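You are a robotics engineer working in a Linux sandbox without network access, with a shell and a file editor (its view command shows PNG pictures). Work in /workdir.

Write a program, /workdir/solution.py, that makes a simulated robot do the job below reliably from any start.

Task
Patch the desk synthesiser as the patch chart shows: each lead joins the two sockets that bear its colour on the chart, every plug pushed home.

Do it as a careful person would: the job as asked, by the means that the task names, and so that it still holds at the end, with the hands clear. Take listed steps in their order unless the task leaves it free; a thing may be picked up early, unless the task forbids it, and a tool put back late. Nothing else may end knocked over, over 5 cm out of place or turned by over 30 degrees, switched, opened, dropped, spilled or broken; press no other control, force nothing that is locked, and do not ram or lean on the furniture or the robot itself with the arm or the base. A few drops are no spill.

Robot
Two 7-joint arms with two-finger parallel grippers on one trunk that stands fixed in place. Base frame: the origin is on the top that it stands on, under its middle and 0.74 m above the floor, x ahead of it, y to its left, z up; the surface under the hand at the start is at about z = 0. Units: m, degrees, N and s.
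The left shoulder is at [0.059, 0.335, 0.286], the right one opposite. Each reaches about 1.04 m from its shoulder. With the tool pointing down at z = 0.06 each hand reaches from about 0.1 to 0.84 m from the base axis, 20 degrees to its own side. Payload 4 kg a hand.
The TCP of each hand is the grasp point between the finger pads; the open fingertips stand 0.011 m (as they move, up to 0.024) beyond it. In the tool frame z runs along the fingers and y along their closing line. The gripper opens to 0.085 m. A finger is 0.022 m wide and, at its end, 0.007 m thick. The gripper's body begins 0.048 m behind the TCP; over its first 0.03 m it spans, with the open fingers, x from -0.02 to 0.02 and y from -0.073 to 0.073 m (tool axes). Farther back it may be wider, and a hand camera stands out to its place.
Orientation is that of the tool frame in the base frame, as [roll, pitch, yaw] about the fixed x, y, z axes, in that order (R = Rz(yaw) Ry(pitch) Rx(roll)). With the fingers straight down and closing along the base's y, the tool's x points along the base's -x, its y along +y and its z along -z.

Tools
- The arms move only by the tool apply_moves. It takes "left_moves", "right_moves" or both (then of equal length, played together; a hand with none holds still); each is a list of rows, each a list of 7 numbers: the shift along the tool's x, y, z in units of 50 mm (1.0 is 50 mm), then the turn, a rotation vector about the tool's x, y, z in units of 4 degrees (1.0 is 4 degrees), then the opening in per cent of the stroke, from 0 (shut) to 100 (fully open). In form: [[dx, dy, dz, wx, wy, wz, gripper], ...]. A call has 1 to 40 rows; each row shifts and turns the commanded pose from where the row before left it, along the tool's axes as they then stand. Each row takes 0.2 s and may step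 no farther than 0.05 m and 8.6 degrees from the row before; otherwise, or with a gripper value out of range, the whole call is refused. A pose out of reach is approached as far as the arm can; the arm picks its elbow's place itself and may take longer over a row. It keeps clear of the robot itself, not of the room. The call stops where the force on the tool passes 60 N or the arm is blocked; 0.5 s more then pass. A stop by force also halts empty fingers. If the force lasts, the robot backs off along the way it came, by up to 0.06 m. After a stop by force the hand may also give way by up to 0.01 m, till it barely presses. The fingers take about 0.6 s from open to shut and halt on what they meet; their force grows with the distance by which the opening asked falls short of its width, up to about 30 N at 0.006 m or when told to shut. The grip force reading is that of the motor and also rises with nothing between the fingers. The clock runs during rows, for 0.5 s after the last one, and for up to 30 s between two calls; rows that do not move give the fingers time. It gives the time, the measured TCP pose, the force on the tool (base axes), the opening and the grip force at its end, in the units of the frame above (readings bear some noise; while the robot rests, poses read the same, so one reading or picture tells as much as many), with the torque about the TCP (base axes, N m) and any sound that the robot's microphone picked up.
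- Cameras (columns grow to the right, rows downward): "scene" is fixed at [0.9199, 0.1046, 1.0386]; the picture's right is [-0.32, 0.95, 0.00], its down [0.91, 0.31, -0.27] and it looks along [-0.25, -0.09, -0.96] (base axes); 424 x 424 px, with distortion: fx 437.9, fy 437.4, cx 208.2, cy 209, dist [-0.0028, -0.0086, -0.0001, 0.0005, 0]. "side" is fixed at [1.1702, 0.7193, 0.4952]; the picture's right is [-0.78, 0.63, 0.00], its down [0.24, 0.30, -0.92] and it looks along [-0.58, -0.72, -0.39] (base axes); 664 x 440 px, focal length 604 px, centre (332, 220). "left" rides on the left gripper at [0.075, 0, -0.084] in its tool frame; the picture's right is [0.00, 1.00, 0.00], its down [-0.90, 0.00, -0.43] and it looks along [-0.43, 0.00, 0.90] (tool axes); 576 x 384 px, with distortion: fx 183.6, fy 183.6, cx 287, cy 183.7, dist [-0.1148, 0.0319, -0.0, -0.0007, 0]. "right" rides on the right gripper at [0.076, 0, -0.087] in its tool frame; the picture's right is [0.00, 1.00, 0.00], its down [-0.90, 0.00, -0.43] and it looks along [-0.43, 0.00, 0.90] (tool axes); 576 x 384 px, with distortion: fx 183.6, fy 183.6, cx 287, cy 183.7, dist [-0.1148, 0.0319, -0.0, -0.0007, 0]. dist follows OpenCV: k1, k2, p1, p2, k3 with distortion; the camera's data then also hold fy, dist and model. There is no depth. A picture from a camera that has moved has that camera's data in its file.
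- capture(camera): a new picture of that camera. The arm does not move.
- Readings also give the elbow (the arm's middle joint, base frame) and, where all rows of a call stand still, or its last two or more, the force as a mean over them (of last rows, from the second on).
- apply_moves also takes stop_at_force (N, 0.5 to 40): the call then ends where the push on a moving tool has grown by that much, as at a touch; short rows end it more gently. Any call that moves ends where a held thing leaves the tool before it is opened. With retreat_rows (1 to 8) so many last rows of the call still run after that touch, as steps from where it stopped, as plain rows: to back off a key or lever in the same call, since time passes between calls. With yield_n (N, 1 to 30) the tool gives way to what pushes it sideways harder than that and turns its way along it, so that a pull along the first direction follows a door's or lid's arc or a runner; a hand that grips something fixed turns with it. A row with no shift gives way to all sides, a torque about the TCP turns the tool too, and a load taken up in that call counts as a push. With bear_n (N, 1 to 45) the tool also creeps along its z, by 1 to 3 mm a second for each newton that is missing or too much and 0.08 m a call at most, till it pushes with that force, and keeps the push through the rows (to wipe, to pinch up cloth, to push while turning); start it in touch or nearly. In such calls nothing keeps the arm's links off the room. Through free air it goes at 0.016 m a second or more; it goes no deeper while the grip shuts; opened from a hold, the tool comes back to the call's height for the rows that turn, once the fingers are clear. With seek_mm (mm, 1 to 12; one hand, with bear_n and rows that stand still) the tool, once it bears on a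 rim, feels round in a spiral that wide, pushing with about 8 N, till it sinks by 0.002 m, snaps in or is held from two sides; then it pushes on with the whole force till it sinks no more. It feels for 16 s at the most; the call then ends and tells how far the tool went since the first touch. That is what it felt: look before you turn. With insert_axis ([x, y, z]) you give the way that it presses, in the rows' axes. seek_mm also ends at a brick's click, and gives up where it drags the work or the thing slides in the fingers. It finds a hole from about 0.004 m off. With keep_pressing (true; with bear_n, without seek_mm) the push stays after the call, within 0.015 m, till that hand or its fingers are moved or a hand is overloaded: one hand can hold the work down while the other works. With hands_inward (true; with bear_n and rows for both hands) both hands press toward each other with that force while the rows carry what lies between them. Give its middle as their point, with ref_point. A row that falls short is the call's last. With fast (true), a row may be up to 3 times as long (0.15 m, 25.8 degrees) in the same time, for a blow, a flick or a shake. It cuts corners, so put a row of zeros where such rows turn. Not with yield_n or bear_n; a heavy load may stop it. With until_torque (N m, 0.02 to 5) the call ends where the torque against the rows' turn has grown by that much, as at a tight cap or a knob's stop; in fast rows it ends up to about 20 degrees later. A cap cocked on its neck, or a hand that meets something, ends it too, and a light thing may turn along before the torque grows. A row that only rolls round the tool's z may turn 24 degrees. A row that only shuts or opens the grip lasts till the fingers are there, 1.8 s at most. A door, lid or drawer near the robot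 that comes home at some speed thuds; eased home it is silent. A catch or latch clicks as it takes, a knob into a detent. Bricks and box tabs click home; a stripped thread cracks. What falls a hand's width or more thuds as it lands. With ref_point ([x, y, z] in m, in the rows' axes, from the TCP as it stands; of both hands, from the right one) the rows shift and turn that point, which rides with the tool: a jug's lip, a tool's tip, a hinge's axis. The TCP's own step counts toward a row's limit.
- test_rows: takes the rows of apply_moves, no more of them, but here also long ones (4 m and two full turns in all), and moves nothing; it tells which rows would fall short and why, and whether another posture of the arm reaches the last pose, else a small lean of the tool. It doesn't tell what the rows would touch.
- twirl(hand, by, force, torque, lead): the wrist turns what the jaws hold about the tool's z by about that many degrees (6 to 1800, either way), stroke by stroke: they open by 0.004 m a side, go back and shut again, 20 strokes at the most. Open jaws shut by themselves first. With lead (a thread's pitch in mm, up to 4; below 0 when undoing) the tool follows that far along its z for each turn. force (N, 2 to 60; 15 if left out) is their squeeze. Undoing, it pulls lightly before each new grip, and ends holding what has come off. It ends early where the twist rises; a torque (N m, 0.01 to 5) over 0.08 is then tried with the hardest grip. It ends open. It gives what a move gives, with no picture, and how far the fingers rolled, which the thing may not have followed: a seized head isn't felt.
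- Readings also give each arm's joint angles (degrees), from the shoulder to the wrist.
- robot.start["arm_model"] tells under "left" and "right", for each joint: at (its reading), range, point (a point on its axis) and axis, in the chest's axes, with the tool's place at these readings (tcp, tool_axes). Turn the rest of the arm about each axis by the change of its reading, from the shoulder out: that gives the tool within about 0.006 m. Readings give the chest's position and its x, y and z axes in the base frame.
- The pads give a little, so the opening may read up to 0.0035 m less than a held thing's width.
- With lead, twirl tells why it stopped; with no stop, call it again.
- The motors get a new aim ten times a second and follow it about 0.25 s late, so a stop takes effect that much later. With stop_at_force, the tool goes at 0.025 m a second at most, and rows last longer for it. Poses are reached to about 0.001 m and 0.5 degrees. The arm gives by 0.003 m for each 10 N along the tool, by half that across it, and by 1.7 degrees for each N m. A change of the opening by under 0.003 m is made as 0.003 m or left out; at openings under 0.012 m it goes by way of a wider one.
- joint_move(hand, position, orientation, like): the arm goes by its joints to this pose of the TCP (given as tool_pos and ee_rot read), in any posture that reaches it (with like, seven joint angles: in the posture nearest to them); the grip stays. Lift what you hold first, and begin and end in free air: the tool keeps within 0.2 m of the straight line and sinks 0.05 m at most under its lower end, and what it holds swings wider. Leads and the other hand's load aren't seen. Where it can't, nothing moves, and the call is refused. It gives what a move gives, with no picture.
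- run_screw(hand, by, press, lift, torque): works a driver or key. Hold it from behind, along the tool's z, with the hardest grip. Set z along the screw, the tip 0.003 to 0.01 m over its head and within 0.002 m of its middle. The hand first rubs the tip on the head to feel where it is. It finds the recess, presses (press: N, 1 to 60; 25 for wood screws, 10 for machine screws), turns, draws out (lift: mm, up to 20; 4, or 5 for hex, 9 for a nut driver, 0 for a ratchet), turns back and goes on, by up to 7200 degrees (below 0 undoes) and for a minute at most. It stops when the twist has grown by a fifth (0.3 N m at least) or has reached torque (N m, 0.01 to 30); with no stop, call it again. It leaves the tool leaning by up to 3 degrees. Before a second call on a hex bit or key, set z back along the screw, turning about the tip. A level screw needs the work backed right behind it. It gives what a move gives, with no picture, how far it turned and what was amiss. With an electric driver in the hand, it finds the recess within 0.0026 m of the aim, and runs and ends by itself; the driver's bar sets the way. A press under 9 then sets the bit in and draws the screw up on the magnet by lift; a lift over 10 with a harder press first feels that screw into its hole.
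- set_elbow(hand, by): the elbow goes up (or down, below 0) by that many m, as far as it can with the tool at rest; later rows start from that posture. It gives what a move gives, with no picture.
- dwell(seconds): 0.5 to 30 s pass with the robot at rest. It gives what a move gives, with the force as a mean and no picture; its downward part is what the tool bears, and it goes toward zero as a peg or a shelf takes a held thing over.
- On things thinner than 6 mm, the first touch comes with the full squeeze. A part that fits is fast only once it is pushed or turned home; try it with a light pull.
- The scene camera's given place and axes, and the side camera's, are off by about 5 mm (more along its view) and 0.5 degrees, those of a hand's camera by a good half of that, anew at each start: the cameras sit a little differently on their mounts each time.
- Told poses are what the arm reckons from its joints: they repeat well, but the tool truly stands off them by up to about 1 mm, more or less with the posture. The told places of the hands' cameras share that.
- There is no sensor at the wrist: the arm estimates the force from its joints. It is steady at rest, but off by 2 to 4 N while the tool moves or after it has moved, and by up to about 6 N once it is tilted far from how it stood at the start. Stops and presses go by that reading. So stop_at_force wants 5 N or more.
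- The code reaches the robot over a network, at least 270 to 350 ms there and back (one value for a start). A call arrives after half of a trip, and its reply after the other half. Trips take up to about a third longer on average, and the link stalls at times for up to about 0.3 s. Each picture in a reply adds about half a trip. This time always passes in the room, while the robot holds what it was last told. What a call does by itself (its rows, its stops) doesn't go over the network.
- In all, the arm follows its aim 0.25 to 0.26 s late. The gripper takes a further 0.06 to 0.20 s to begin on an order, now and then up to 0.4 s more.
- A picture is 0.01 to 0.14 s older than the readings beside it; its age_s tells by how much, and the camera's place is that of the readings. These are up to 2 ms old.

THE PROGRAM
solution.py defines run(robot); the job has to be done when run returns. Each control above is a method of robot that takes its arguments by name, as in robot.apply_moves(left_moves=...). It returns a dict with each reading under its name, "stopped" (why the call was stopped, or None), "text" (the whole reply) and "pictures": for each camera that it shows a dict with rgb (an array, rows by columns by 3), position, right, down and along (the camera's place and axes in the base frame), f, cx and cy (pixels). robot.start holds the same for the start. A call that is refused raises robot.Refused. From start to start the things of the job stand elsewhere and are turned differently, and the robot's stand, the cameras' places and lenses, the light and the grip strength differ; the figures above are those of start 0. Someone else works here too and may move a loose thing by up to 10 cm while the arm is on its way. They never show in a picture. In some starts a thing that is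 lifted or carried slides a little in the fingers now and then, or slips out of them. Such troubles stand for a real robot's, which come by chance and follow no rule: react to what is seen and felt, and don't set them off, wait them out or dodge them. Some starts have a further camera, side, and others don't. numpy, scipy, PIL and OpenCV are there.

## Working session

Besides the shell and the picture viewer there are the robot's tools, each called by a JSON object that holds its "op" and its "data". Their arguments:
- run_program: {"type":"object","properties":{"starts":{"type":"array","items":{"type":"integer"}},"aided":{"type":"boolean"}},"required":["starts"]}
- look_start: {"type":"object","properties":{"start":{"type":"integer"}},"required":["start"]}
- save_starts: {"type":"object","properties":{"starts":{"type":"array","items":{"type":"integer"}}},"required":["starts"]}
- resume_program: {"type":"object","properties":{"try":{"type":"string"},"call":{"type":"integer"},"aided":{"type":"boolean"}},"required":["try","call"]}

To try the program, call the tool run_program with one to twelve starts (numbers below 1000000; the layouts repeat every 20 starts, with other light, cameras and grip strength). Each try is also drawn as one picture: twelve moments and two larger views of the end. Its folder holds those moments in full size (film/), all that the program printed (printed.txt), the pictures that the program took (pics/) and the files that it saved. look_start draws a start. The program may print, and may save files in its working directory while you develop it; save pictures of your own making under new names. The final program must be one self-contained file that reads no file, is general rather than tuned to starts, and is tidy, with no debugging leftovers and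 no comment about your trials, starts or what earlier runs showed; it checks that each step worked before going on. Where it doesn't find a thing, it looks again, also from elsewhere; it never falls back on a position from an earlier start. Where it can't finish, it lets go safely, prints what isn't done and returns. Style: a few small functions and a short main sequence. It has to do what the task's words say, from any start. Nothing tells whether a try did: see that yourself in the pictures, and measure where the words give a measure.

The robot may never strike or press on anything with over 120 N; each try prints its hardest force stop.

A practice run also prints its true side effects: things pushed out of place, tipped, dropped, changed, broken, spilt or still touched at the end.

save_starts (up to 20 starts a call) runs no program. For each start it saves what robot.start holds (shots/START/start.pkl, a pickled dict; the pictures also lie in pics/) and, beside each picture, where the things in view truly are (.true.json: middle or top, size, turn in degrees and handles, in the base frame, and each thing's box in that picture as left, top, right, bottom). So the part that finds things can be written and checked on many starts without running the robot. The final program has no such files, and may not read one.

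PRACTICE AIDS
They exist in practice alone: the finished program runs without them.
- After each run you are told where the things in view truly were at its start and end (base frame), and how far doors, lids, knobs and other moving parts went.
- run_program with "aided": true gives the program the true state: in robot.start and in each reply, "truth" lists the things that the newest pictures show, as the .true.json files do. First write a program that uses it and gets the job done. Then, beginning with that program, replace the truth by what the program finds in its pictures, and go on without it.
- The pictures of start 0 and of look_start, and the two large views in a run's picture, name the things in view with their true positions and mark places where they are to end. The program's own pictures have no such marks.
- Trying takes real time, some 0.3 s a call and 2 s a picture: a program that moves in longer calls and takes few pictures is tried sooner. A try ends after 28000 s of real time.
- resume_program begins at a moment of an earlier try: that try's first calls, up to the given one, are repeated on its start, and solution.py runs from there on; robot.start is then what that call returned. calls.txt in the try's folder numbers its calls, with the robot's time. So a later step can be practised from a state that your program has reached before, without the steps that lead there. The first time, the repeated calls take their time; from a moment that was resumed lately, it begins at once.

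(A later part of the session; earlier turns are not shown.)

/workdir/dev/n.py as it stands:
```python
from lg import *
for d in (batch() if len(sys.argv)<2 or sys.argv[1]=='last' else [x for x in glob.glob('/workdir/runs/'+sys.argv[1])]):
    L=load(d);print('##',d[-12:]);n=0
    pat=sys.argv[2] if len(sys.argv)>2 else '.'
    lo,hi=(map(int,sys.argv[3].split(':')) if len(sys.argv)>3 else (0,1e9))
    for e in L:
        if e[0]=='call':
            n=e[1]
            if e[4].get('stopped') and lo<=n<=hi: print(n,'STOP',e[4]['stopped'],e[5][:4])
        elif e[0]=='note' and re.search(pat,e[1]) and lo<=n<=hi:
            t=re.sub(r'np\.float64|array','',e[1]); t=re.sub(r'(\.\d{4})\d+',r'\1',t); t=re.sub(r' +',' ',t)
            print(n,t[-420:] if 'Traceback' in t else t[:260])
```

```bash
cd /workdir && cat src/i_insert.py src/d_plugs.py dev/hook.py
```

```text
# ---------------------------------------------------------------- plugging in

# The hands come to a socket along their fingers, from behind, which combs the arches forward out of the way.
RUN_UPS = (0.07, 0.04)
SWINGS = (30, 20, 40, 10, 50, 0, -15, -30, 60, -38)
# Two hands that hold one lead keep within this of each other, or they would kink it.
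SLACK = 0.17


def socket_place(desk, hand, index):
    return to_base(desk.stands[hand], SOCKETS[index])


def over(socket, height, toward, hold):
    """The tool pose with a plug upright and its tip this high over a socket."""
    return tool_for((socket + (TIP + height) * UP, -UP), toward, hold)


def pin_tip(pose, hold):
    return pose[0] + pose[1] @ (hold[0] + TIP * hold[1])


def beside(desk, hand, place, shift, swing, lean):
    """A leaning pose for a hand at a shift (forward, to its own side, up) from a place."""
    shift = turn(UP * desk.synth[3]) @ np.multiply(shift, [1, SIDE[hand], 1])
    return place + shift, leaning(azimuth(desk, hand, swing), lean)


def measure_hold(rig, desk, hand, colour):
    """Measure with both hands' cameras how the plug sits in a hand. Gives how many edges each camera saw."""
    views = [rig.look(camera) for camera in (hand, OTHER[hand])]
    follow_synth(desk, views)
    views = [align(view, desk.stands[view.camera]) for view in views]
    position, axes = rig.tool_in(views[0])
    centre, axis = position + axes @ rig.held[hand][0], axes @ rig.held[hand][1]
    slide = barrel_end(views[0], colour, (centre, axis)) or 0
    plug, agree = fit_plug(views, colour, (centre + slide * axis, axis), axes[:, 1],
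                           [0.003, 1e-5, 0.003, 0.12, 1e-4], [((position, axes), rig.width(hand))])
    note("hold", hand, round(1000 * slide, 1), agree, *[np.round([1000 * (h[0] + TIP * h[1]) @ np.cross([0, 1, 0], PUSHING_HOLD[1]), 1000 * (h[0] + TIP * h[1]) @ PUSHING_HOLD[1], np.degrees(np.arctan2(h[1][0], h[1][2]))], 1) for h in (rig.held[hand], ((plug[0] - position) @ axes, plug[1] @ axes))])  # DEV
    rig.held[hand] = (plug[0] - position) @ axes, plug[1] @ axes
    return agree


def inspect(rig, desk, hand, colour, index):
    """Hold the plug up behind its socket, where both cameras see it, and check the hold."""
    other = OTHER[hand]
    for height in (0.115, 0.14):
        routes = []
        for lean, back, swing, aside, other_swing in itertools.product(
                (0.65, 0.4), (0.045, 0.02), SWINGS, (0.11, 0.13), (40, 55, 25, 5)):
            toward = azimuth(desk, hand, swing)
            place = socket_place(desk, hand, index) + back * heading(toward)
            routes.append([{hand: over(place, height, toward, rig.held[hand]),
                            other: beside(desk, other, place, [0.35 * aside, aside, height + 0.065], other_swing, lean)}])
        take_up(rig, desk, routes)
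        edges = measure_hold(rig, desk, hand, colour)
        if edges[1] >= 5:
            break
    if sum(edges) < 10:
        rig.slipped.add(hand)
    if not well_held(rig, hand):
        raise Trouble(f"the plug sits badly in the {hand} hand")


def come_over(rig, desk, hand, index, hold, height):
    """Take a hand to the start of its run-up to a socket. The other keeps near if it holds the lead."""
    other, socket, routes = OTHER[hand], socket_place(desk, hand, index), []
    if not rig.held[other]:
        park(rig, desk, other)
    for run_up, swing in itertools.product(RUN_UPS, SWINGS):
        pose = over(socket, height, azimuth(desk, hand, swing), hold)
        start, waiting = drawn_back(pose, run_up), [{}]
        if rig.held[other]:
            poses = [beside(desk, other, socket, [forward, aside, 0.13], other_swing, lean)
                     for lean, aside, forward, other_swing
                     in itertools.product((0.65, 0.35), (0.13, 0.11, 0.15), (-0.04, 0, 0.04), (30, 10, 50, -10))]
            waiting = [{other: near} for near in poses if np.linalg.norm(near[0] - start[0]) < SLACK]
        routes += [[{hand: goal, **rest} for goal in (start, drawn_back(pose, -0.015))] for rest in waiting]
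    goals = routes[easiest(rig, desk, routes)][0]
    if not rig.held[hand]:
        rig.move({**goals, hand: (np.r_[goals[hand][0][:2], OVER_ARCHES], goals[hand][1])})
    rig.move(goals)
    follow_synth(desk, [rig.look(hand)])


def sight_socket(rig, desk, hand, index):
    """Where the arm has to reckon a socket to be, by what its camera sees. Gives that place and the view."""
    view = rig.look(hand)
    aligned = align(view, desk.stands[hand])
    told, seen = (pin_tip(rig.tool_in(each), PUSHING_HOLD) for each in (view, aligned))
    return told + turn(UP * desk.synth[3]) @ (SOCKETS[index] - seen), aligned


def take_aim(rig, desk, hand, colour, index):
    """Lower the pin to just over its socket. Gives the socket's place."""
    hold = rig.held[hand]
    come_over(rig, desk, hand, index, hold, 0.015)
    toward = facing(rig, hand)
    rig.move({hand: over(socket_place(desk, hand, index), 0.015, toward, hold)}, 0.08)
    rig.wait(0.5)
    socket, view = sight_socket(rig, desk, hand, index)
    position, axes = rig.tool_in(view)
    slide = barrel_end(view, colour, (position + axes @ hold[0], axes @ hold[1]))
    note("aim", hand, slide, np.round(1000 * (socket - socket_place(desk, hand, index)), 1))  # DEV
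    if abs(slide or 0) > 0.003:
        raise Trouble(f"the plug has slid in the {hand} hand")
    rig.move({hand: over(socket, 0.004, toward, hold)}, 0.03)
    return socket


def feel_for_socket(rig, hand, socket):
    """Set the pin down lightly, each time where the socket most likely is, until it sinks in."""
    span, stroke = np.arange(-0.006, 0.0061, 0.00025), -0.009 * UP
    axes = frame(UP, heading(facing(rig, hand)))
    offsets = lattice(span, span, [0])
    places = socket + (offsets + [0.0005, 0, 0]) @ axes.T
    belief = (1 + np.sum((offsets / [0.0024, 0.0017, 1]) ** 2, axis=1)) ** -2.5
    sent, landings = np.zeros(3), [pin_tip(rig.pose(hand), rig.held[hand])]
    for _ in range(14):
        aim = places[gaussian_filter(belief.reshape(len(span), -1), 3).argmax()]
        shift = (aim - sent - np.mean(landings[-4:], axis=0)) * [1, 1, 0]
        rig.nudge(hand, [shift, 0 * shift] + [stroke / 4] * 4)
        sent += shift
        tip = pin_tip(rig.pose(hand), rig.held[hand])
        note("probe", hand, np.round(1000 * (aim - socket) @ axes, 1)[:2], np.round(1000 * (tip - socket) @ axes, 1), np.round(rig.force(hand)))  # DEV
        if tip[2] < socket[2] - 0.0012:
            return
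        belief *= 1 - 0.85 * np.exp(-(np.linalg.norm((places - tip)[:, :2], axis=1) / 0.001) ** 4)
        landings.append(tip - sent)
        rig.nudge(hand, [-stroke / 2] * 2)
    raise Trouble("the pin does not find its socket")


def press(rig, hand, unloaded, limit, floor):
    """Push down step by step, giving way sideways, up to a force, a snap or the tip's floor."""
    start = rig.pose(hand)[0]  # DEV
    for _ in range(16):
        load = rig.force(hand) - unloaded
        if rig.snapped or load[2] > limit or pin_tip(rig.pose(hand), rig.held[hand])[2] < floor:
            break
        rig.nudge(hand, [(0.0003 * load * [1, 1, 0] - 0.003 * UP) / 2] * 2)
        note("push", np.round(1000 * (rig.pose(hand)[0] - start), 1), np.round(rig.force(hand) - unloaded), rig.snapped, round(1000 * (pin_tip(rig.pose(hand), rig.held[hand])[2] - floor), 1))  # DEV


def slide_in(rig, hand, socket, unloaded):
    """Slide the pin in up to the socket's catch, and shift the grip to have the plug deep between the pads."""
    press(rig, hand, unloaded, 13, socket[2] - 0.0065)
    press(rig, hand, unloaded, 6, socket[2] - 0.014)
    tip = pin_tip(rig.pose(hand), rig.held[hand])
    if tip[2] > socket[2] - 0.005:
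        raise Trouble("the pin sticks at the socket's mouth")
    rig.relax(hand)
    rig.grip(hand, 22)
    rig.move({hand: over(tip, 0, facing(rig, hand), PUSHING_HOLD)}, 0.03)
    if not close_on_plug(rig, hand, PUSHING_HOLD):
        raise Trouble("the plug no longer stands in its socket")


def push_home(rig, hand, socket, limit):
    """Push until the plug snaps in or up to a force, and then a little more."""
    start = rig.pose(hand)[0]; f0 = rig.force(hand)  # DEV
    press(rig, hand, rig.force(hand), limit, socket[2] - 0.018)
    rig.nudge(hand, [-0.002 * UP] * 3)
    note("push", np.round(1000 * (rig.pose(hand)[0] - start), 1), np.round(rig.force(hand) - f0), rig.snapped)  # DEV
    rig.relax(hand)


def let_go(rig, hand):
    """Open, draw the fingers off the plug and lift them clear."""
    rig.grip(hand, max(rig.opening[hand], 30))
    with contextlib.suppress(Shortfall):
        rig.move({hand: drawn_back(rig.pose(hand), 0.035)}, 0.08)
    lift_clear(rig, hand, 0.25)


def plug_in(rig, desk, hand, colour, index):
    socket = take_aim(rig, desk, hand, colour, index)
    desk.doubtful.add(index)
    unloaded, rig.snapped = rig.force(hand), False
    feel_for_socket(rig, hand, socket)
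    slide_in(rig, hand, socket, unloaded)
    push_home(rig, hand, socket, 38)
    if not rig.snapped:
        raise Trouble("the plug does not snap in")
    desk.doubtful.remove(index)
    desk.seated.add(index)
    let_go(rig, hand)


def take_from_socket(rig, desk, hand, index):
    """Grip the plug that should be in a socket. Tells if there is one."""
    rig.grip(hand, 30)
    desk.seated.discard(index)
    desk.doubtful.add(index)
    come_over(rig, desk, hand, index, PUSHING_HOLD, -0.012)
    pose = over(sight_socket(rig, desk, hand, index)[0], -0.012, facing(rig, hand), PUSHING_HOLD)
    rig.move({hand: pose}, 0.05)
    if not close_on_plug(rig, hand, PUSHING_HOLD):
        let_go(rig, hand)
        desk.doubtful.remove(index)
    return bool(rig.held[hand])


def pull_out(rig, desk, hand, index):
    """Take the plug, if there is one, out of a socket and keep hold of it."""
    if take_from_socket(rig, desk, hand, index):
        position, axes = rig.pose(hand)
        rig.move({hand: (position + 0.035 * UP, axes)}, 0.02)
        desk.doubtful.remove(index)
        rig.move({hand: (position + 0.1 * UP, axes)}, 0.1)


def press_again(rig, desk, hand, index):
    """Push on the plug, if there is one, in a socket."""
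    if take_from_socket(rig, desk, hand, index):
        rig.snapped = False
        push_home(rig, hand, socket_place(desk, hand, index), 22)
        desk.doubtful.remove(index)
        desk.seated.add(index)
        let_go(rig, hand)


# ---------------------------------------------------------------- plugs

# Along a plug from its centre: the tip of the pin and the front of the barrel.
TIP, SHOULDER, BARREL = 0.025, 0.011, 0.005
# Where a plug's colour shows and where it doesn't: (along, across, weight).
PLUG_PATTERN = np.array(
    [(t, 0, 0.05) for t in (-0.028, -0.02, -0.012, -0.004, 0.003, 0.008)]
    + [(t, s * 0.003, 0.7 / 6) for t in (-0.011, -0.002, 0.007) for s in (-1, 1)]
    + [(t, s * w, -0.06) for t, w in ((-0.03, 0.005), (-0.024, 0.006), (-0.011, 0.008), (-0.002, 0.008), (0.007, 0.008))
       for s in (-1, 1)] + [(t, 0, -0.2) for t in (0.015, 0.02)])


def hue_leeway(colour):
    """How many degrees a hue may differ from a lead's before it is nearer another's."""
    return min([25] + [abs((HUES[other] - HUES[colour] + 180) % 360 - 180) / 2 for other in HUES if other != colour])


def tint(view, colour):
    """How surely each pixel shows a lead of this colour, from 0 to 1."""
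    top = view.rgb.max(axis=2)
    saturation = np.ptp(view.rgb, axis=2) / (top + 0.05)
    floor = 0.3 if colour in ("red", "orange", "yellow") else 0.15
    near = (hue_leeway(colour) - hue_gap(view.rgb, colour)) / 5 + 0.5
    return np.clip((saturation - floor) / 0.3, 0, 1) * np.clip(near, 0, 1)


def search_plugs(views, colour, centres, directions):
    """The plugs among these centres and directions that all views agree on: [(score, pose)], best first."""
    tints = [tint(view, colour) for view in views]
    for view, image in zip(views, tints):
        centres = centres[view.sample(image, centres, 0) > 0.3]
    if len(centres) > 1500:
        ring = lattice(*[[-0.01, 0, 0.01]] * 3)
        spill = sum(view.sample(image, centres[:, None] + ring, 0).mean(axis=1) - view.sample(image, centres, 0)
                    for view, image in zip(views, tints))
        centres = centres[np.argsort(spill)[:1500]]
    along, across, weights = PLUG_PATTERN.T
    score = np.zeros((len(centres), len(directions)))
    for view, image in zip(views, tints):
        sideways = np.cross(directions, (centres - view.place)[:, None])
        sideways /= np.linalg.norm(sideways, axis=-1, keepdims=True) + 1e-9
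        points = (centres[:, None, None] + along[:, None] * directions[:, None]
                  + across[:, None] * sideways[:, :, None])
        score += view.sample(image, points, 0) @ weights / len(views)
    found = []
    while score.size and score.max() > 0.2 and len(found) < 8:
        i, j = np.unravel_index(score.argmax(), score.shape)
        found.append((score[i, j], (centres[i], directions[j])))
        offsets = centres - centres[i]
        lengthwise = np.clip(offsets @ directions[j], -0.025, 0.012)
        score[np.linalg.norm(offsets - lengthwise[:, None] * directions[j], axis=1) < 0.008] = 0
    return found


def barrel_end(view, colour, plug):
    """How far along its axis a plug lies from where it is expected, by the end of its colour; None if unclear."""
    centre, axis = plug
    slope = abs(unit(centre - view.place) @ axis)
    end = SHOULDER + BARREL * slope / np.sqrt(1 - slope ** 2)
    shifts = np.arange(-0.015, 0.015, 0.00025)
    marks = np.array([-0.005, -0.003, -0.001, 0.001, 0.003, 0.005])
    seen = view.sample(tint(view, colour), centre + (end + shifts[:, None] + marks)[..., None] * axis, 0)
    steps = seen @ np.sign(-marks) / 3
    best = np.argmax(steps - (shifts / 0.03) ** 2)
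    return shifts[best] if steps[best] > 0.35 else None


def behind_fingers(view, points, grips):
    """Which points the fingers hide. A grip is (tool pose, width)."""
    way = view.place - points
    way /= np.linalg.norm(way, axis=1, keepdims=True)
    hidden = np.zeros(len(points), bool)
    for (position, axes), width in grips:
        x, y, z = ((points[:, None] + np.arange(0, 0.05, 0.001)[:, None] * way[:, None] - position) @ axes).T
        outward = np.abs(y) - width / 2
        hidden |= ((np.abs(x) < 0.012) & (z < 0.025) & (outward > 0.0008)
                   & (outward < 0.008 + 0.3 * np.maximum(0.01 - z, 0))).any(axis=0)
    return hidden


def silhouette(view, plug):
    """Points on the outline of a plug's coloured body, with the outward normal at each."""
    centre, axis = plug
    sight = unit(centre - view.place)
    across = unit(np.cross(axis, sight))
    bulge = np.cross(across, axis) * -np.sign(axis @ sight)
    points, normals = [], []
    for sign in (-1, 1):
        for t in (-0.022, -0.019, -0.016, -0.012, -0.008, -0.004, 0.0, 0.003, 0.006, 0.009):
            radius = np.interp(t, [-0.025, -0.014, -0.0139], [0.00225, 0.00425, BARREL])
            points.append(centre + t * axis + sign * radius * across)
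            normals.append(sign * across)
        for angle in (0.7, 0.95):
            points.append(centre + SHOULDER * axis + BARREL * (sign * np.cos(angle) * across + np.sin(angle) * bulge))
            normals.append(sign * unit(np.cross(sight, np.cos(angle) * bulge - sign * np.sin(angle) * across)))
            normals[-1] *= np.sign(normals[-1] @ axis)
    return np.array(points), np.array(normals)


def find_edges(view, colour, plug, grips, reach):
    """Where the colour ends near a plug's expected outline: (outline points, normals, offsets, doubts)."""
    points, normals = silhouette(view, plug)
    pixel = 0.001 / np.linalg.norm(view.project(points + 0.001 * normals) - view.project(points), axis=1).clip(0.1)
    offsets = np.linspace(-1, 1, 41) * (reach + 2 * pixel)[:, None]
    rgb = view.sample(view.rgb, points[:, None] + offsets[..., None] * normals[:, None], 0)
    chroma = np.ptp(rgb, axis=2) * np.clip(2 - hue_gap(rgb, colour) / hue_leeway(colour), 0, 1)
    fall = np.maximum(-np.gradient(chroma, axis=1), 0)
    peak = np.take_along_axis(offsets, fall.argmax(axis=1)[:, None], 1)
    fall *= np.abs(offsets - peak) < 1.6 * pixel[:, None]
    found = (fall * offsets).sum(axis=1) / (fall.sum(axis=1) + 1e-6)
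    inside = view.sample(tint(view, colour), points + (found - 1.5 * pixel)[:, None] * normals, 0)
    good = (fall.sum(axis=1) > 0.04) & (inside > 0.4) & (np.abs(found) < reach) & ~behind_fingers(view, points, grips)
    return points[good], normals[good], found[good], 0.4 * pixel[good]


def fit_plug(views, colour, plug, firm_axis, spread, grips=()):
    """Refine a plug's pose by its outline. Gives the pose and, for each view, how many edges agree.

    spread tells how far it may be off: across firm_axis, along firm_axis, along the plug,
    turned about firm_axis and turned toward it.
    """
    axes = frame(plug[1], firm_axis)[:, [1, 0, 2]] * [-1, 1, 1]

    def placed(x):
        return plug[0] + axes @ x[:3], axes @ turn([x[4], x[3], 0])
    x = np.zeros(5)
    for reach in (0.004, 0.003, 0.002, 0.0012):
        centre, now = placed(x)
        edges = [find_edges(view, colour, (centre, now[:, 2]), grips, reach) for view in views]
        points, normals, offsets, doubts = (np.concatenate(part) for part in zip(*edges))
        local = (points - centre) @ now

        def misfit(x):
            centre, now = placed(x)
            return (np.sum((centre + local @ now.T - points) * normals, axis=1) - offsets) / doubts
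        x = solve(misfit, spread)
    centre, now = placed(x)
    agree = np.split(np.abs(misfit(x)) < 2.5, np.cumsum([len(part[0]) for part in edges])[:-1])
    return (centre, now[:, 2]), [int(part.sum()) for part in agree]




import pickle as _pk, sys as _sys, time as _time, traceback as _tb
_LOG=[]
def note(*a):
    if a[0]=='TROUBLE' and sum(e[0]=='note' and e[1].startswith('TROUBLE ') for e in _LOG)>16: raise KeyboardInterrupt
    _LOG.append(('note',' '.join(str(np.round(x,4).tolist() if isinstance(x,(np.ndarray,float)) else x) for x in a)))
_OBJ={}
def _keep(cls):
    init=cls.__init__
    def f(s,*a,**k): _OBJ[cls.__name__]=s; init(s,*a,**k)
    cls.__init__=f
_keep(Rig);_keep(Desk)
def _slimfirst(f): return {h:({k:v for k,v in vars(vw).items() if k not in('rgb','grey')},p) for h,(vw,p) in f.items()}
def _fat(d):
    v=View.__new__(View); vars(v).update(d); return v
def _snap(): return _pk.dumps({n:{k:(_slimfirst(v) if k=='first' else v) for k,v in vars(o).items() if k not in('robot','last')} for n,o in _OBJ.items()})
def resume(robot):
    import base64
    st=_pk.loads(base64.b64decode(STATE)); rig=Rig.__new__(Rig); desk=Desk.__new__(Desk)
    vars(rig).update(st['Rig']); vars(desk).update(st['Desk']); rig.robot=robot; rig.first={h:(_fat(d),p) for h,(d,p) in rig.first.items()}; _OBJ.update(Rig=rig,Desk=desk); rig.wait(0.5)
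    for h in SIDE: note('mount',h,rig.mount[h],desk.stands[h])
    return rig,desk
class _Spy:
    def __init__(s,r): s.r=r; s.start=r.start; s.Refused=r.Refused; s.n=0; _LOG.append(('start',s.slim(r.start)))
    def slim(s,o):
        o=dict(o); o['pictures']={c:dict(p,rgb=cv2.imencode('.png',p['rgb'])[1]) for c,p in o.get('pictures',{}).items()}; return o
    def __getattr__(s,k):
        def f(**kw):
            o=getattr(s.r,k)(**kw); s.n+=1; st=[]; fr=_sys._getframe(1)
            while fr and len(st)<7: st.append(fr.f_code.co_name); fr=fr.f_back
            _LOG.append(('call',s.n,k,kw,s.slim(o),st,_snap()))
            if 'truth' in o: s.truth=o['truth']
            return o
        return f
_run=run
def run(robot):
    t=_time.time(); c=_time.process_time()
    try: _run(_Spy(robot))
    except BaseException: note(_tb.format_exc()); print(_tb.format_exc()[-80:])
    finally: note('real',round(_time.time()-t),'cpu',round(_time.process_time()-c)); _pk.dump(_LOG,open('log.pkl','wb'))
```

{"op": "run_program", "data": {"starts": [95,40,43,44,45,49]}}

```text
start 95: the program ran to its end; ended at 2162 s after 1125 calls; force stops 0; side effects: none; picture: runs/033_start95/film.png
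truly, at the start (base frame, m): red patch lead middle [0.124, -0.19, 0.002]; red plug middle [0.215, -0.185, 0.005], turned 115.0 degrees; red plug middle [0.202, -0.142, 0.005], turned 108.0 degrees; yellow patch lead middle [0.753, 0.055, 0.002]; yellow plug middle [0.689, -0.011, 0.005], turned 130.0 degrees; yellow plug middle [0.666, 0.027, 0.005], turned 126.0 degrees; blue patch lead middle [0.217, -0.269, 0.002]; blue plug middle [0.296, -0.224, 0.005], turned -51.0 degrees; blue plug middle [0.265, -0.192, 0.005], turned 137.0 degrees; green patch lead middle [0.569, 0.256, 0.002]; green plug middle [0.55, 0.167, 0.005], turned 156.0 degrees; green plug middle [0.51, 0.186, 0.005], turned -110.0 degrees; orange patch lead middle [0.252, -0.365, 0.002]; orange plug middle [0.327, -0.314, 0.005], turned 142.0 degrees; orange plug middle [0.295, -0.285, 0.005], turned 140.0 degrees; purple patch lead middle [0.678, 0.173, 0.002]
truly, at the end (base frame, m): red patch lead middle [0.426, -0.134, 0.128]; red plug middle [0.441, -0.152, 0.063], turned -21.0 degrees; red plug middle [0.401, -0.189, 0.063], turned -104.0 degrees; yellow patch lead middle [0.431, -0.127, 0.112]; yellow plug middle [0.373, -0.159, 0.063], turned -115.0 degrees; yellow plug middle [0.426, -0.054, 0.063], turned -7.0 degrees; blue patch lead middle [0.452, -0.08, 0.086]; blue plug middle [0.413, -0.122, 0.063], turned -57.0 degrees; blue plug middle [0.466, -0.017, 0.063], turned 8.0 degrees; green patch lead middle [0.481, -0.037, 0.144]; green plug middle [0.507, 0.02, 0.063], turned 118.0 degrees; green plug middle [0.454, -0.084, 0.063], turned -23.0 degrees; orange patch lead middle [0.517, -0.091, 0.136]; orange plug middle [0.482, -0.114, 0.063], turned 137.0 degrees; orange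 plug middle [0.494, -0.047, 0.063], turned 153.0 degrees; purple patch lead middle [0.564, -0.055, 0.092]
patch: a hand did not get where it was sent
patch: a hand did not get where it was sent
patch: a hand did not get where it was sent
review: no way for the hands is clear
patch: no way for the hands is clear
patch: no way for the hands is clear
patch: no way for the hands is clear
patch: no way for the hands is clear
patch: no way for the hands is clear
patch: no way for the hands is clear
patch: no way for the hands is clear
patch: no way for the hands is clear
Not done: red.

start 40: the program ran to its end; ended at 1494 s after 791 calls; force stops 0; side effects: none; picture: runs/033_start40/film.png
truly, at the start (base frame, m): red patch lead middle [0.371, -0.239, 0.002]; red plug middle [0.427, -0.167, 0.005], turned 165.0 degrees; red plug middle [0.386, -0.149, 0.005], turned 158.0 degrees; yellow patch lead middle [0.6, 0.36, 0.002]; yellow plug middle [0.668, 0.299, 0.005], turned -137.0 degrees; yellow plug middle [0.632, 0.274, 0.005], turned -142.0 degrees; blue patch lead middle [0.531, -0.249, 0.002]; blue plug middle [0.543, -0.158, 0.005], turned 1.0 degrees; blue plug middle [0.499, -0.163, 0.005], turned -170.0 degrees; green patch lead middle [0.473, 0.385, 0.002]; green plug middle [0.462, 0.295, 0.005], turned 162.0 degrees; green plug middle [0.42, 0.311, 0.005], turned -126.0 degrees; orange patch lead middle [0.681, -0.241, 0.002]; orange plug middle [0.694, -0.151, 0.005], turned -171.0 degrees; orange plug middle [0.651, -0.156, 0.005], turned -173.0 degrees; purple patch lead middle [0.537, 0.352, 0.002]
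truly, at the end (base frame, m): red patch lead middle [0.66, -0.028, 0.136]; red plug middle [0.628, -0.053, 0.063], turned -175.0 degrees; red plug middle [0.63, 0.003, 0.063], turned -171.0 degrees; yellow patch lead middle [0.579, 0.003, 0.145]; yellow plug middle [0.55, 0.06, 0.063], turned 157.0 degrees; yellow plug middle [0.587, -0.051, 0.063], turned 15.0 degrees; blue patch lead middle [0.606, 0.064, 0.129]; blue plug middle [0.552, 0.115, 0.063], turned -105.0 degrees; blue plug middle [0.589, 0.004, 0.063], turned 29.0 degrees; green patch lead middle [0.597, 0.122, 0.137]; green plug middle [0.554, 0.17, 0.063], turned -177.0 degrees; green plug middle [0.591, 0.059, 0.063], turned 27.0 degrees; orange patch lead middle [0.652, 0.094, 0.128]; orange plug middle [0.593, 0.114, 0.063], turned -83.0 degrees; orange plug middle [0.632, 0.057, 0.063], turned 18.0 degrees; purple patch lead middle [0.623, 0.14, 0.148]
patch: the plug sits badly in the left hand
All leads are patched.

start 43: the program ran to its end; ended at 1438 s after 782 calls; force stops 0; side effects: none; picture: runs/033_start43/film.png
truly, at the start (base frame, m): red patch lead middle [0.488, -0.327, 0.002]; red plug middle [0.491, -0.236, 0.005], turned -160.0 degrees; red plug middle [0.448, -0.245, 0.005], turned -167.0 degrees; yellow patch lead middle [0.637, 0.313, 0.002]; yellow plug middle [0.675, 0.23, 0.005], turned -161.0 degrees; yellow plug middle [0.632, 0.222, 0.005], turned -166.0 degrees; blue patch lead middle [0.588, -0.272, 0.002]; blue plug middle [0.578, -0.182, 0.005], turned 15.0 degrees; blue plug middle [0.537, -0.197, 0.005], turned -156.0 degrees; green patch lead middle [0.46, 0.298, 0.002]; green plug middle [0.461, 0.207, 0.005], turned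 169.0 degrees; green plug middle [0.418, 0.216, 0.005], turned -97.0 degrees; orange patch lead middle [0.672, -0.316, 0.002]; orange plug middle [0.68, -0.225, 0.005], turned -168.0 degrees; orange plug middle [0.637, -0.232, 0.005], turned -170.0 degrees; purple patch lead middle [0.556, 0.351, 0.002]
truly, at the end (base frame, m): red patch lead middle [0.696, -0.075, 0.116]; red plug middle [0.651, -0.041, 0.063], turned -143.0 degrees; red plug middle [0.651, -0.096, 0.063], turned 25.0 degrees; yellow patch lead middle [0.595, -0.045, 0.145]; yellow plug middle [0.568, 0.013, 0.063], turned 148.0 degrees; yellow plug middle [0.61, -0.096, 0.063], turned 19.0 degrees; blue patch lead middle [0.594, 0.021, 0.143]; blue plug middle [0.61, -0.041, 0.063], turned 31.0 degrees; blue plug middle [0.568, 0.068, 0.063], turned -164.0 degrees; green patch lead middle [0.592, 0.064, 0.145]; green plug middle [0.567, 0.123, 0.063], turned 135.0 degrees; green plug middle [0.609, 0.014, 0.063], turned 31.0 degrees; orange patch lead middle [0.672, 0.052, 0.116]; orange plug middle [0.609, 0.069, 0.063], turned -114.0 degrees; orange plug middle [0.65, 0.014, 0.063], turned 22.0 degrees; purple patch lead middle [0.634, 0.092, 0.149]
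patch: the plug sits badly in the left hand
patch: the plug sits badly in the left hand
All leads are patched.

start 44: the program ran to its end; ended at 1356 s after 714 calls; force stops 0; side effects: none; picture: runs/033_start44/film.png
truly, at the start (base frame, m): red patch lead middle [0.455, -0.296, 0.002]; red plug middle [0.484, -0.209, 0.005], turned -176.0 degrees; red plug middle [0.44, -0.206, 0.005], turned 176.0 degrees; yellow patch lead middle [0.634, 0.328, 0.002]; yellow plug middle [0.677, 0.247, 0.005], turned -158.0 degrees; yellow plug middle [0.634, 0.236, 0.005], turned -162.0 degrees; blue patch lead middle [0.525, -0.315, 0.002]; blue plug middle [0.577, -0.24, 0.005], turned -26.0 degrees; blue plug middle [0.536, -0.224, 0.005], turned 163.0 degrees; green patch lead middle [0.418, 0.295, 0.002]; green plug middle [0.459, 0.214, 0.005], turned -165.0 degrees; green plug middle [0.416, 0.204, 0.005], turned -71.0 degrees; orange patch lead middle [0.717, -0.281, 0.002]; orange plug middle [0.687, -0.195, 0.005], turned 17.0 degrees; orange plug middle [0.65, -0.219, 0.005], turned -146.0 degrees; purple patch lead middle [0.521, 0.331, 0.002]
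truly, at the end (base frame, m): red patch lead middle [0.638, -0.052, 0.146]; red plug middle [0.626, -0.089, 0.063], turned 44.0 degrees; red plug middle [0.623, -0.034, 0.063], turned 123.0 degrees; yellow patch lead middle [0.569, -0.04, 0.145]; yellow plug middle [0.538, 0.016, 0.063], turned 161.0 degrees; yellow plug middle [0.586, -0.091, 0.063], turned 22.0 degrees; blue patch lead middle [0.566, 0.026, 0.144]; blue plug middle [0.582, -0.036, 0.063], turned 37.0 degrees; blue plug middle [0.535, 0.071, 0.063], turned 177.0 degrees; green patch lead middle [0.567, 0.073, 0.144]; green plug middle [0.531, 0.126, 0.063], turned 176.0 degrees; green plug middle [0.579, 0.019, 0.063], turned 44.0 degrees; orange patch lead middle [0.63, 0.061, 0.091]; orange plug middle [0.576, 0.073, 0.063], turned -109.0 degrees; orange plug middle [0.62, 0.021, 0.063], turned -155.0 degrees; purple patch lead middle [0.602, 0.103, 0.149]
All leads are patched.

start 45: the program ran to its end; ended at 1338 s after 718 calls; force stops 0; side effects: none; picture: runs/033_start45/film.png
truly, at the start (base frame, m): red patch lead middle [0.465, -0.176, 0.002]; red plug middle [0.48, -0.086, 0.005], turned -167.0 degrees; red plug middle [0.436, -0.089, 0.005], turned -174.0 degrees; yellow patch lead middle [0.62, 0.422, 0.002]; yellow plug middle [0.644, 0.334, 0.005], turned -171.0 degrees; yellow plug middle [0.6, 0.333, 0.005], turned -175.0 degrees; blue patch lead middle [0.587, -0.216, 0.002]; blue plug middle [0.58, -0.125, 0.005], turned 13.0 degrees; blue plug middle [0.538, -0.139, 0.005], turned -158.0 degrees; green patch lead middle [0.368, 0.365, 0.002]; green plug middle [0.373, 0.274, 0.005], turned 172.0 degrees; green plug middle [0.33, 0.282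, 0.005], turned -94.0 degrees; orange patch lead middle [0.669, -0.215, 0.002]; orange plug middle [0.676, -0.124, 0.005], turned -167.0 degrees; orange plug middle [0.633, -0.131, 0.005], turned -169.0 degrees; purple patch lead middle [0.552, 0.418, 0.002]
truly, at the end (base frame, m): red patch lead middle [0.648, 0.043, 0.146]; red plug middle [0.635, 0.006, 0.063], turned 39.0 degrees; red plug middle [0.632, 0.061, 0.063], turned 135.0 degrees; yellow patch lead middle [0.604, 0.07, 0.128]; yellow plug middle [0.594, 0.003, 0.063], turned -40.0 degrees; yellow plug middle [0.547, 0.111, 0.063], turned -178.0 degrees; blue patch lead middle [0.582, 0.127, 0.14]; blue plug middle [0.591, 0.059, 0.063], turned 36.0 degrees; blue plug middle [0.544, 0.166, 0.063], turned -156.0 degrees; green patch lead middle [0.599, 0.188, 0.121]; green plug middle [0.588, 0.113, 0.063], turned -40.0 degrees; green plug middle [0.541, 0.221, 0.063], turned -166.0 degrees; orange patch lead middle [0.649, 0.155, 0.12]; orange plug middle [0.585, 0.168, 0.063], turned -81.0 degrees; orange plug middle [0.629, 0.115, 0.063], turned 22.0 degrees; purple patch lead middle [0.603, 0.189, 0.149]
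All leads are patched.

start 49: the program ran to its end; ended at 1868 s after 1001 calls; force stops 0; side effects: none; picture: runs/033_start49/film.png
truly, at the start (base frame, m): red patch lead middle [0.427, -0.284, 0.002]; red plug middle [0.439, -0.193, 0.005], turned -165.0 degrees; red plug middle [0.395, -0.198, 0.005], turned -172.0 degrees; yellow patch lead middle [0.601, 0.338, 0.002]; yellow plug middle [0.6, 0.246, 0.005], turned 174.0 degrees; yellow plug middle [0.558, 0.257, 0.005], turned 169.0 degrees; blue patch lead middle [0.501, -0.319, 0.002]; blue plug middle [0.519, -0.229, 0.005], turned -3.0 degrees; blue plug middle [0.476, -0.231, 0.005], turned -174.0 degrees; green patch lead middle [0.417, 0.322, 0.002]; green plug middle [0.406, 0.231, 0.005], turned 162.0 degrees; green plug middle [0.365, 0.247, 0.005], turned -104.0 degrees; orange patch lead middle [0.601, -0.293, 0.002]; orange plug middle [0.638, -0.209, 0.005], turned 174.0 degrees; orange plug middle [0.595, -0.202, 0.005], turned 172.0 degrees; purple patch lead middle [0.524, 0.313, 0.002]
truly, at the end (base frame, m): red patch lead middle [0.589, -0.088, 0.119]; red plug middle [0.552, -0.043, 0.063], turned -135.0 degrees; red plug middle [0.544, -0.097, 0.063], turned -9.0 degrees; yellow patch lead middle [0.499, -0.036, 0.145]; yellow plug middle [0.477, 0.022, 0.063], turned 172.0 degrees; yellow plug middle [0.504, -0.092, 0.063], turned -21.0 degrees; blue patch lead middle [0.534, 0.02, 0.128]; blue plug middle [0.484, 0.077, 0.063], turned -97.0 degrees; blue plug middle [0.511, -0.038, 0.063], turned 15.0 degrees; green patch lead middle [0.537, 0.077, 0.133]; green plug middle [0.491, 0.131, 0.063], turned 66.0 degrees; green plug middle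 [0.518, 0.017, 0.063], turned 71.0 degrees; orange patch lead middle [0.559, 0.059, 0.142]; orange plug middle [0.558, 0.012, 0.063], turned 31.0 degrees; orange plug middle [0.525, 0.072, 0.063], turned -169.0 degrees; purple patch lead middle [0.56, 0.097, 0.149]
patch: the pin sticks at the socket's mouth
patch: the plug sits badly in the left hand
patch: the pin does not find its socket
patch: the plug sits badly in the right hand
patch: the pin sticks at the socket's mouth
All leads are patched.
```

```bash
cd /workdir && python3 dev/n.py '033_start95' '=====|TROUBLE|snag|settle|review|real|follow' | cut -c1-260; for s in 40 43 44 45 49; do echo "--- $s"; python3 dev/n.py "033_start$s" 'TROUBLE|snag|settle|review|real|follow' | cut -c1-220; done
```

```text
## /033_start95
58 ===== purple 95.1
159 settle left [3.7, 21.8, 39.1, 77.2, 166.8, -85.8, -51.7]
183 ===== red 326.1
274 TROUBLE patch a hand did not get where it was sent 508.0
389 ===== orange 711.6
510 settle left [2.0, 21.1, 36.6, 77.5, 167.5, -85.2, -52.4]
534 ===== green 986.1
545 STOP stopped in row 16 (left hand): the force on the tool changed by as much as was asked; the commanded pose now lies on the row's line, as far along as the tool got ['lift', 'lift_clear', 'travel', 'pinch']
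545 snag left [-1.3, -0.4, -1.3] [0.5623, 0.2407, 0.2295]
644 ===== blue 1195.0
779 STOP stopped in row 11 (left hand): the force on the tool changed by as much as was asked (hand on the other arm); the commanded pose now lies on the row's line, as far along as the tool got ['lift', 'lift_clear', 'let_go', 'plug_in']
779 snag left [-2.4, 0.8, 2.0] [0.4324, -0.0099, 0.1746]
780 STOP stopped in row 4 (left hand): the force on the tool changed by as much as was asked (hand on the other arm); the commanded pose now lies on the row's line, as far along as the tool got ['lift', 'lift_clear', 'let_go', 'plug_in']
780 snag left [1.0, -0.1, 0.5] [0.4322, -0.0106, 0.179]
812 ===== yellow 1498.4
825 STOP stopped in row 13 (left hand): the force on the tool changed by as much as was asked; the commanded pose now lies on the row's line, as far along as the tool got ['lift', 'lift_clear', 'travel', 'pinch']
825 snag left [0.2, -0.6, -1.1] [0.6876, 0.1029, 0.2097]
839 snag left [1.4, -2.3, 1.3] [0.6668, 0.0295, 0.2674]
841 snag left [-0.9, 1.6, -1.5] [0.6644, 0.0304, 0.2794]
930 STOP stopped in row 15 (left hand): the force on the tool changed by as much as was asked (hand on the other arm); the commanded pose now lies on the row's line, as far along as the tool got ['lift', 'lift_clear', 'let_go', 'plug_in']
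930 snag left [-1.6, -1.9, 2.9] [0.3939, -0.0433, 0.2013]
933 STOP stopped in row 5 (left hand): the force on the tool changed by as much as was asked (hand on the other arm); the commanded pose now lies on the row's line, as far along as the tool got ['lift', 'lift_clear', 'let_go', 'plug_in']
934 snag left [6.0, -29.8, -12.2] [0.3812, -0.0547, 0.1987]
935 TROUBLE patch a hand did not get where it was sent 1728.2
938 snag left [0.5, 0.1, -0.5] [0.3891, -0.0762, 0.1959]
939 snag left [0.0, 0.0, 0.1] [0.3891, -0.0762, 0.1959]
940 TROUBLE patch a hand did not get where it was sent 1742.0
982 follow 1 1 [0.0003, -0.0005, -0.0, 0.003]
982 review left [(-2.7), (-2.5), (-6.5), (-2.5), (-2.5), (-1.7), (-2.5), (-3.0), (-2.0), 99.0, (-2.5), (-1.7)]
994 review right [(-1.5), (-2.7), (-2.2), (-1.7), (-1.5), (-5.2), (-4.5), (-3.7), (-2.7), (-1.2), 99.0, (-15.0)]
1005 follow 2 2 [-0.0004, -0.0004, 0.0, -0.0015]
1005 review left [(-4.0), (-3.0), (-3.2), (-3.0), (-3.2), (-2.0), (-2.2), (-3.0), (-3.2), (-15.0), (-2.0), (-3.2)]
1015 follow 2 2 [-0.0001, 0.0002, 0.0, 0.0012]
1015 review right [(-2.2), (-2.2), (-1.7), (-2.2), (-2.2), (-3.7), (-2.7), (-2.2), (-2.0), 99.0, (-2.5), (-3.0)]
1026 follow 1 1 [-0.0001, -0.0009, -0.0, 0.0055]
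1026 review left [99.0, 99.0, 99.0, (-0.2), (-1.7), (-1.7), (-1.5), (-2.2), (-2.7), (-14.0), (-2.5), (-3.2)]
1027 STOP stopped in row 5 (left hand): the force on the tool changed by as much as was asked; the commanded pose now lies on the row's line, as far along as the tool got ['lift', 'lift_clear', 'travel', 'park']
1027 snag left [0.2, 0.2, -0.8] [0.619, -0.0139, 0.2289]
1041 follow 0 0 [0.0, 0.0, 0.0, -0.0175]
1041 review right [(-7.2), 99.0, 99.0, (0.0), (-0.2), (-1.7), (-0.7), (-0.5), (-1.2), 99.0, (-0.5), 99.0]
1041 TROUBLE press again red left
1048 TROUBLE review no way for the hands is clear 1980.5
1053 follow 1 1 [-0.0006, 0.0013, -0.0, -0.0139]
1053 review left [(-3.0), (-2.0), (-5.2), (-2.5), (-2.0), (-3.5), (-2.0), (-2.7), (-3.0), (-3.0), (-3.0)]
1065 follow 2 3 [-0.0005, -0.0004, -0.0, -0.0016]
1065 review right [(-2.0), (-3.0), (-2.5), (-1.5), (-2.0), (-5.0), (-5.7), (-3.5), (-2.5), 99.0, (-15.0)]
1077 follow 2 2 [-0.0002, -0.0007, 0.0, -0.003]
1077 review left [(-3.2), (-1.7), (-2.5), (-2.2), (-2.5), (-1.5), (-2.2), (-1.5), (-2.5), (-1.5), (-3.0)]
1077 ===== red 2048.8
1078 TROUBLE patch no way for the hands is clear 2051.4
1079 TROUBLE patch no way for the hands is clear 2052.6
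1080 TROUBLE patch no way for the hands is clear 2053.6
1081 TROUBLE patch no way for the hands is clear 2054.7
1082 TROUBLE patch no way for the hands is clear 2055.8
1083 TROUBLE patch no way for the hands is clear 2056.8
1084 TROUBLE patch no way for the hands is clear 2057.9
1085 TROUBLE patch no way for the hands is clear 2059.0
1094 follow 1 1 [-0.0004, 0.0016, -0.0, -0.0125]
1094 review left [(-2.5), (-3.0), (-5.5), (-2.2), (-2.2), (-2.2), (-4.0), (-2.7), (-2.2), (-2.5), (-1.5)]
1107 review right [(-1.5), (-3.0), (-2.7), (-1.0), (-2.0), (-4.7), (-4.5), (-3.2), (-1.7), 99.0, (-15.0)]
1120 follow 2 2 [-0.0001, -0.0004, 0.0, -0.0028]
1120 review left [(-2.2), (-2.7), (-3.0), (-3.0), (-3.0), (-1.7), (-2.0), (-2.7), (-3.5), (-1.7), (-2.7)]
1125 real 2606 cpu 80
--- 40
## /033_start40
559 TROUBLE patch the plug sits badly in the left hand 1026.8
757 review left [(-3.2), (-2.5), (-4.7), (9.3), (-3.7), (-3.0), (-3.5), (-4.0), (-4.0), 99.0, (-1.7), (-2.7)]
767 follow 2 2 [0.0003, -0.0007, 0.0, -0.0037]
767 review right [(-3.2), (-2.5), (-3.2), (-2.0), (-2.0), (-3.2), (-2.5), (-11.7), (-2.5), (-9.5), (-2.7), (-4.0)]
775 follow 2 2 [0.0001, 0.0001, 0.0, -0.002]
775 review left [(-2.7), (-3.2), (-4.7), (-3.7), (-2.2), (-2.7), (-2.7), (-3.2), (-4.5), 99.0, (-2.7), (-3.7)]
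781 follow 2 2 [0.0003, -0.0003, 0.0, -0.0042]
781 review right [(-3.5), (-2.2), (-3.5), (-4.0), (-1.7), (-2.7), (-2.5), (-2.7), (-3.5), (-3.0), (-3.0), (-2.5)]
788 follow 1 1 [0.0012, -0.0002, -0.0, 0.0038]
788 review left [99.0, 99.0, 99.0, (-3.0), (-2.2), (-2.5), (-2.5), (-5.0), (-3.7), (-3.2), (-2.2), (-0.7)]
791 real 1790 cpu 59
--- 43
## /033_start43
523 TROUBLE patch the plug sits badly in the left hand 950.4
558 TROUBLE patch the plug sits badly in the left hand 1000.8
764 review left [(-2.0), (-1.2), (-2.2), (4.5), (-1.0), (-2.5), (-3.2), (-2.5), 99.0, (-3.5), (-1.2), (-1.7)]
772 follow 2 2 [0.0002, -0.0003, -0.0, 0.0]
772 review right [(-2.2), (-2.0), (-2.0), (-1.5), (-1.7), (-2.2), (-1.5), (-3.0), (-2.7), (-1.7), 99.0, (-2.2)]
779 follow 2 2 [0.0002, -0.0, 0.0, 0.002]
779 review left [(-2.2), (-3.2), (-3.7), (-3.0), (-2.7), (-2.2), (-2.5), (-3.2), (-3.0), (-8.2), (-3.5), (-2.7)]
782 real 1700 cpu 58
--- 44
## /033_start44
232 settle left [17.0, 27.9, 65.1, 77.9, 155.0, -89.6, -40.7]
697 review left [(-2.5), (-1.7), (-2.5), (11.3), (-1.5), (-2.5), 99.0, (-2.2), (-2.7), (-2.7), (-1.2), (-1.2)]
703 follow 2 2 [0.0, -0.0002, -0.0, 0.0037]
703 review right [(-2.2), (-3.0), (-3.2), (-2.0), (-1.0), (-3.2), (-2.7), (-2.7), (-1.5), (-1.7), (-3.0), (-4.0)]
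711 follow 2 2 [0.0004, -0.0005, 0.0, 0.0002]
711 review left [(-2.2), (-3.0), (-3.5), (-2.7), (-3.0), (-1.7), (-2.0), (-3.0), (-2.2), (-15.0), (-2.7), (-2.2)]
714 real 1623 cpu 55
--- 45
## /033_start45
243 settle left [6.9, 22.3, 44.6, 78.1, 164.2, -85.5, -49.5]
700 review left [(-1.7), (-1.5), (-2.2), (10.0), (-1.7), (-2.0), (-1.5), (-2.0), (-2.2), (-1.2), (-1.5), (-2.0)]
708 follow 2 2 [0.0005, -0.0005, 0.0, -0.0]
708 review right [(-2.0), (-2.2), (-1.5), (-1.0), (-1.2), (-2.5), (-1.7), (-2.7), (-2.0), (-4.5), 99.0, (-1.5)]
715 follow 2 2 [-0.0001, -0.0001, 0.0, 0.0068]
715 review left [(-1.7), (-2.7), (-3.2), (-2.5), (-1.7), (-2.0), (-2.2), (-3.0), (-1.7), (-3.0), (-2.2), (-1.5)]
718 real 1635 cpu 52
--- 49
## /033_start49
445 TROUBLE patch the pin sticks at the socket's mouth 831.4
463 TROUBLE patch the plug sits badly in the left hand 861.1
526 STOP stopped in row 11 (left hand): the force on the tool changed by as much as was asked (hand on the other arm); the commanded pose now lies on the row's line, as far along as the tool got ['lift', 'lift_clear', 'l
526 snag left [-1.0, 0.3, -0.2] [0.4424, 0.1087, 0.1771]
527 STOP stopped in row 3 (left hand): the force on the tool changed by as much as was asked (hand on the other arm); the commanded pose now lies on the row's line, as far along as the tool got ['lift', 'lift_clear', 'le
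527 snag left [0.3, 0.6, -0.7] [0.4422, 0.1089, 0.1812]
529 STOP stopped in row 5 (left hand): the force on the tool changed by as much as was asked (hand on the other arm); the commanded pose now lies on the row's line, as far along as the tool got ['lift', 'lift_clear', 'le
529 snag left [17.4, -1.7, 5.3] [0.4603, 0.1068, 0.1929]
533 STOP stopped in row 8 (left hand): the force on the tool changed by as much as was asked; the commanded pose now lies on the row's line, as far along as the tool got ['lift', 'lift_clear', 'let_go', 'plug_in']
533 snag left [1.2, 0.5, -2.8] [0.5074, 0.1024, 0.1989]
535 STOP stopped in row 8 (left hand): the force on the tool changed by as much as was asked; the commanded pose now lies on the row's line, as far along as the tool got ['lift', 'lift_clear', 'let_go', 'plug_in']
535 snag left [12.7, 4.3, 10.5] [0.5776, 0.0953, 0.2138]
543 follow 0 8 [0.0119, 0.0005, -0.0, -0.0806]
575 TROUBLE patch the pin does not find its socket 1055.5
583 TROUBLE patch the plug sits badly in the right hand 1072.9
783 TROUBLE patch the pin sticks at the socket's mouth 1433.7
981 review left [(-1.5), (-2.0), (-1.5), (-2.5), (-1.7), (-2.2), (-9.2), (-1.0), (-3.2), (-12.7), (-0.5), (-3.0)]
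990 follow 2 2 [0.0007, 0.0003, -0.0, -0.0035]
990 review right [(-2.2), (-2.2), (-1.7), (-2.5), (-1.7), (-2.5), (-1.7), (-10.7), (-2.2), (-2.7), (-1.7), (-2.7)]
998 follow 2 2 [-0.0001, -0.0006, 0.0, -0.0029]
998 review left [(-1.7), (-2.5), (-2.7), (-2.5), (-2.0), (-1.2), (-0.7), (-1.7), (-2.2), (-3.2), (-2.5), (-1.7)]
1001 real 2638 cpu 74
```

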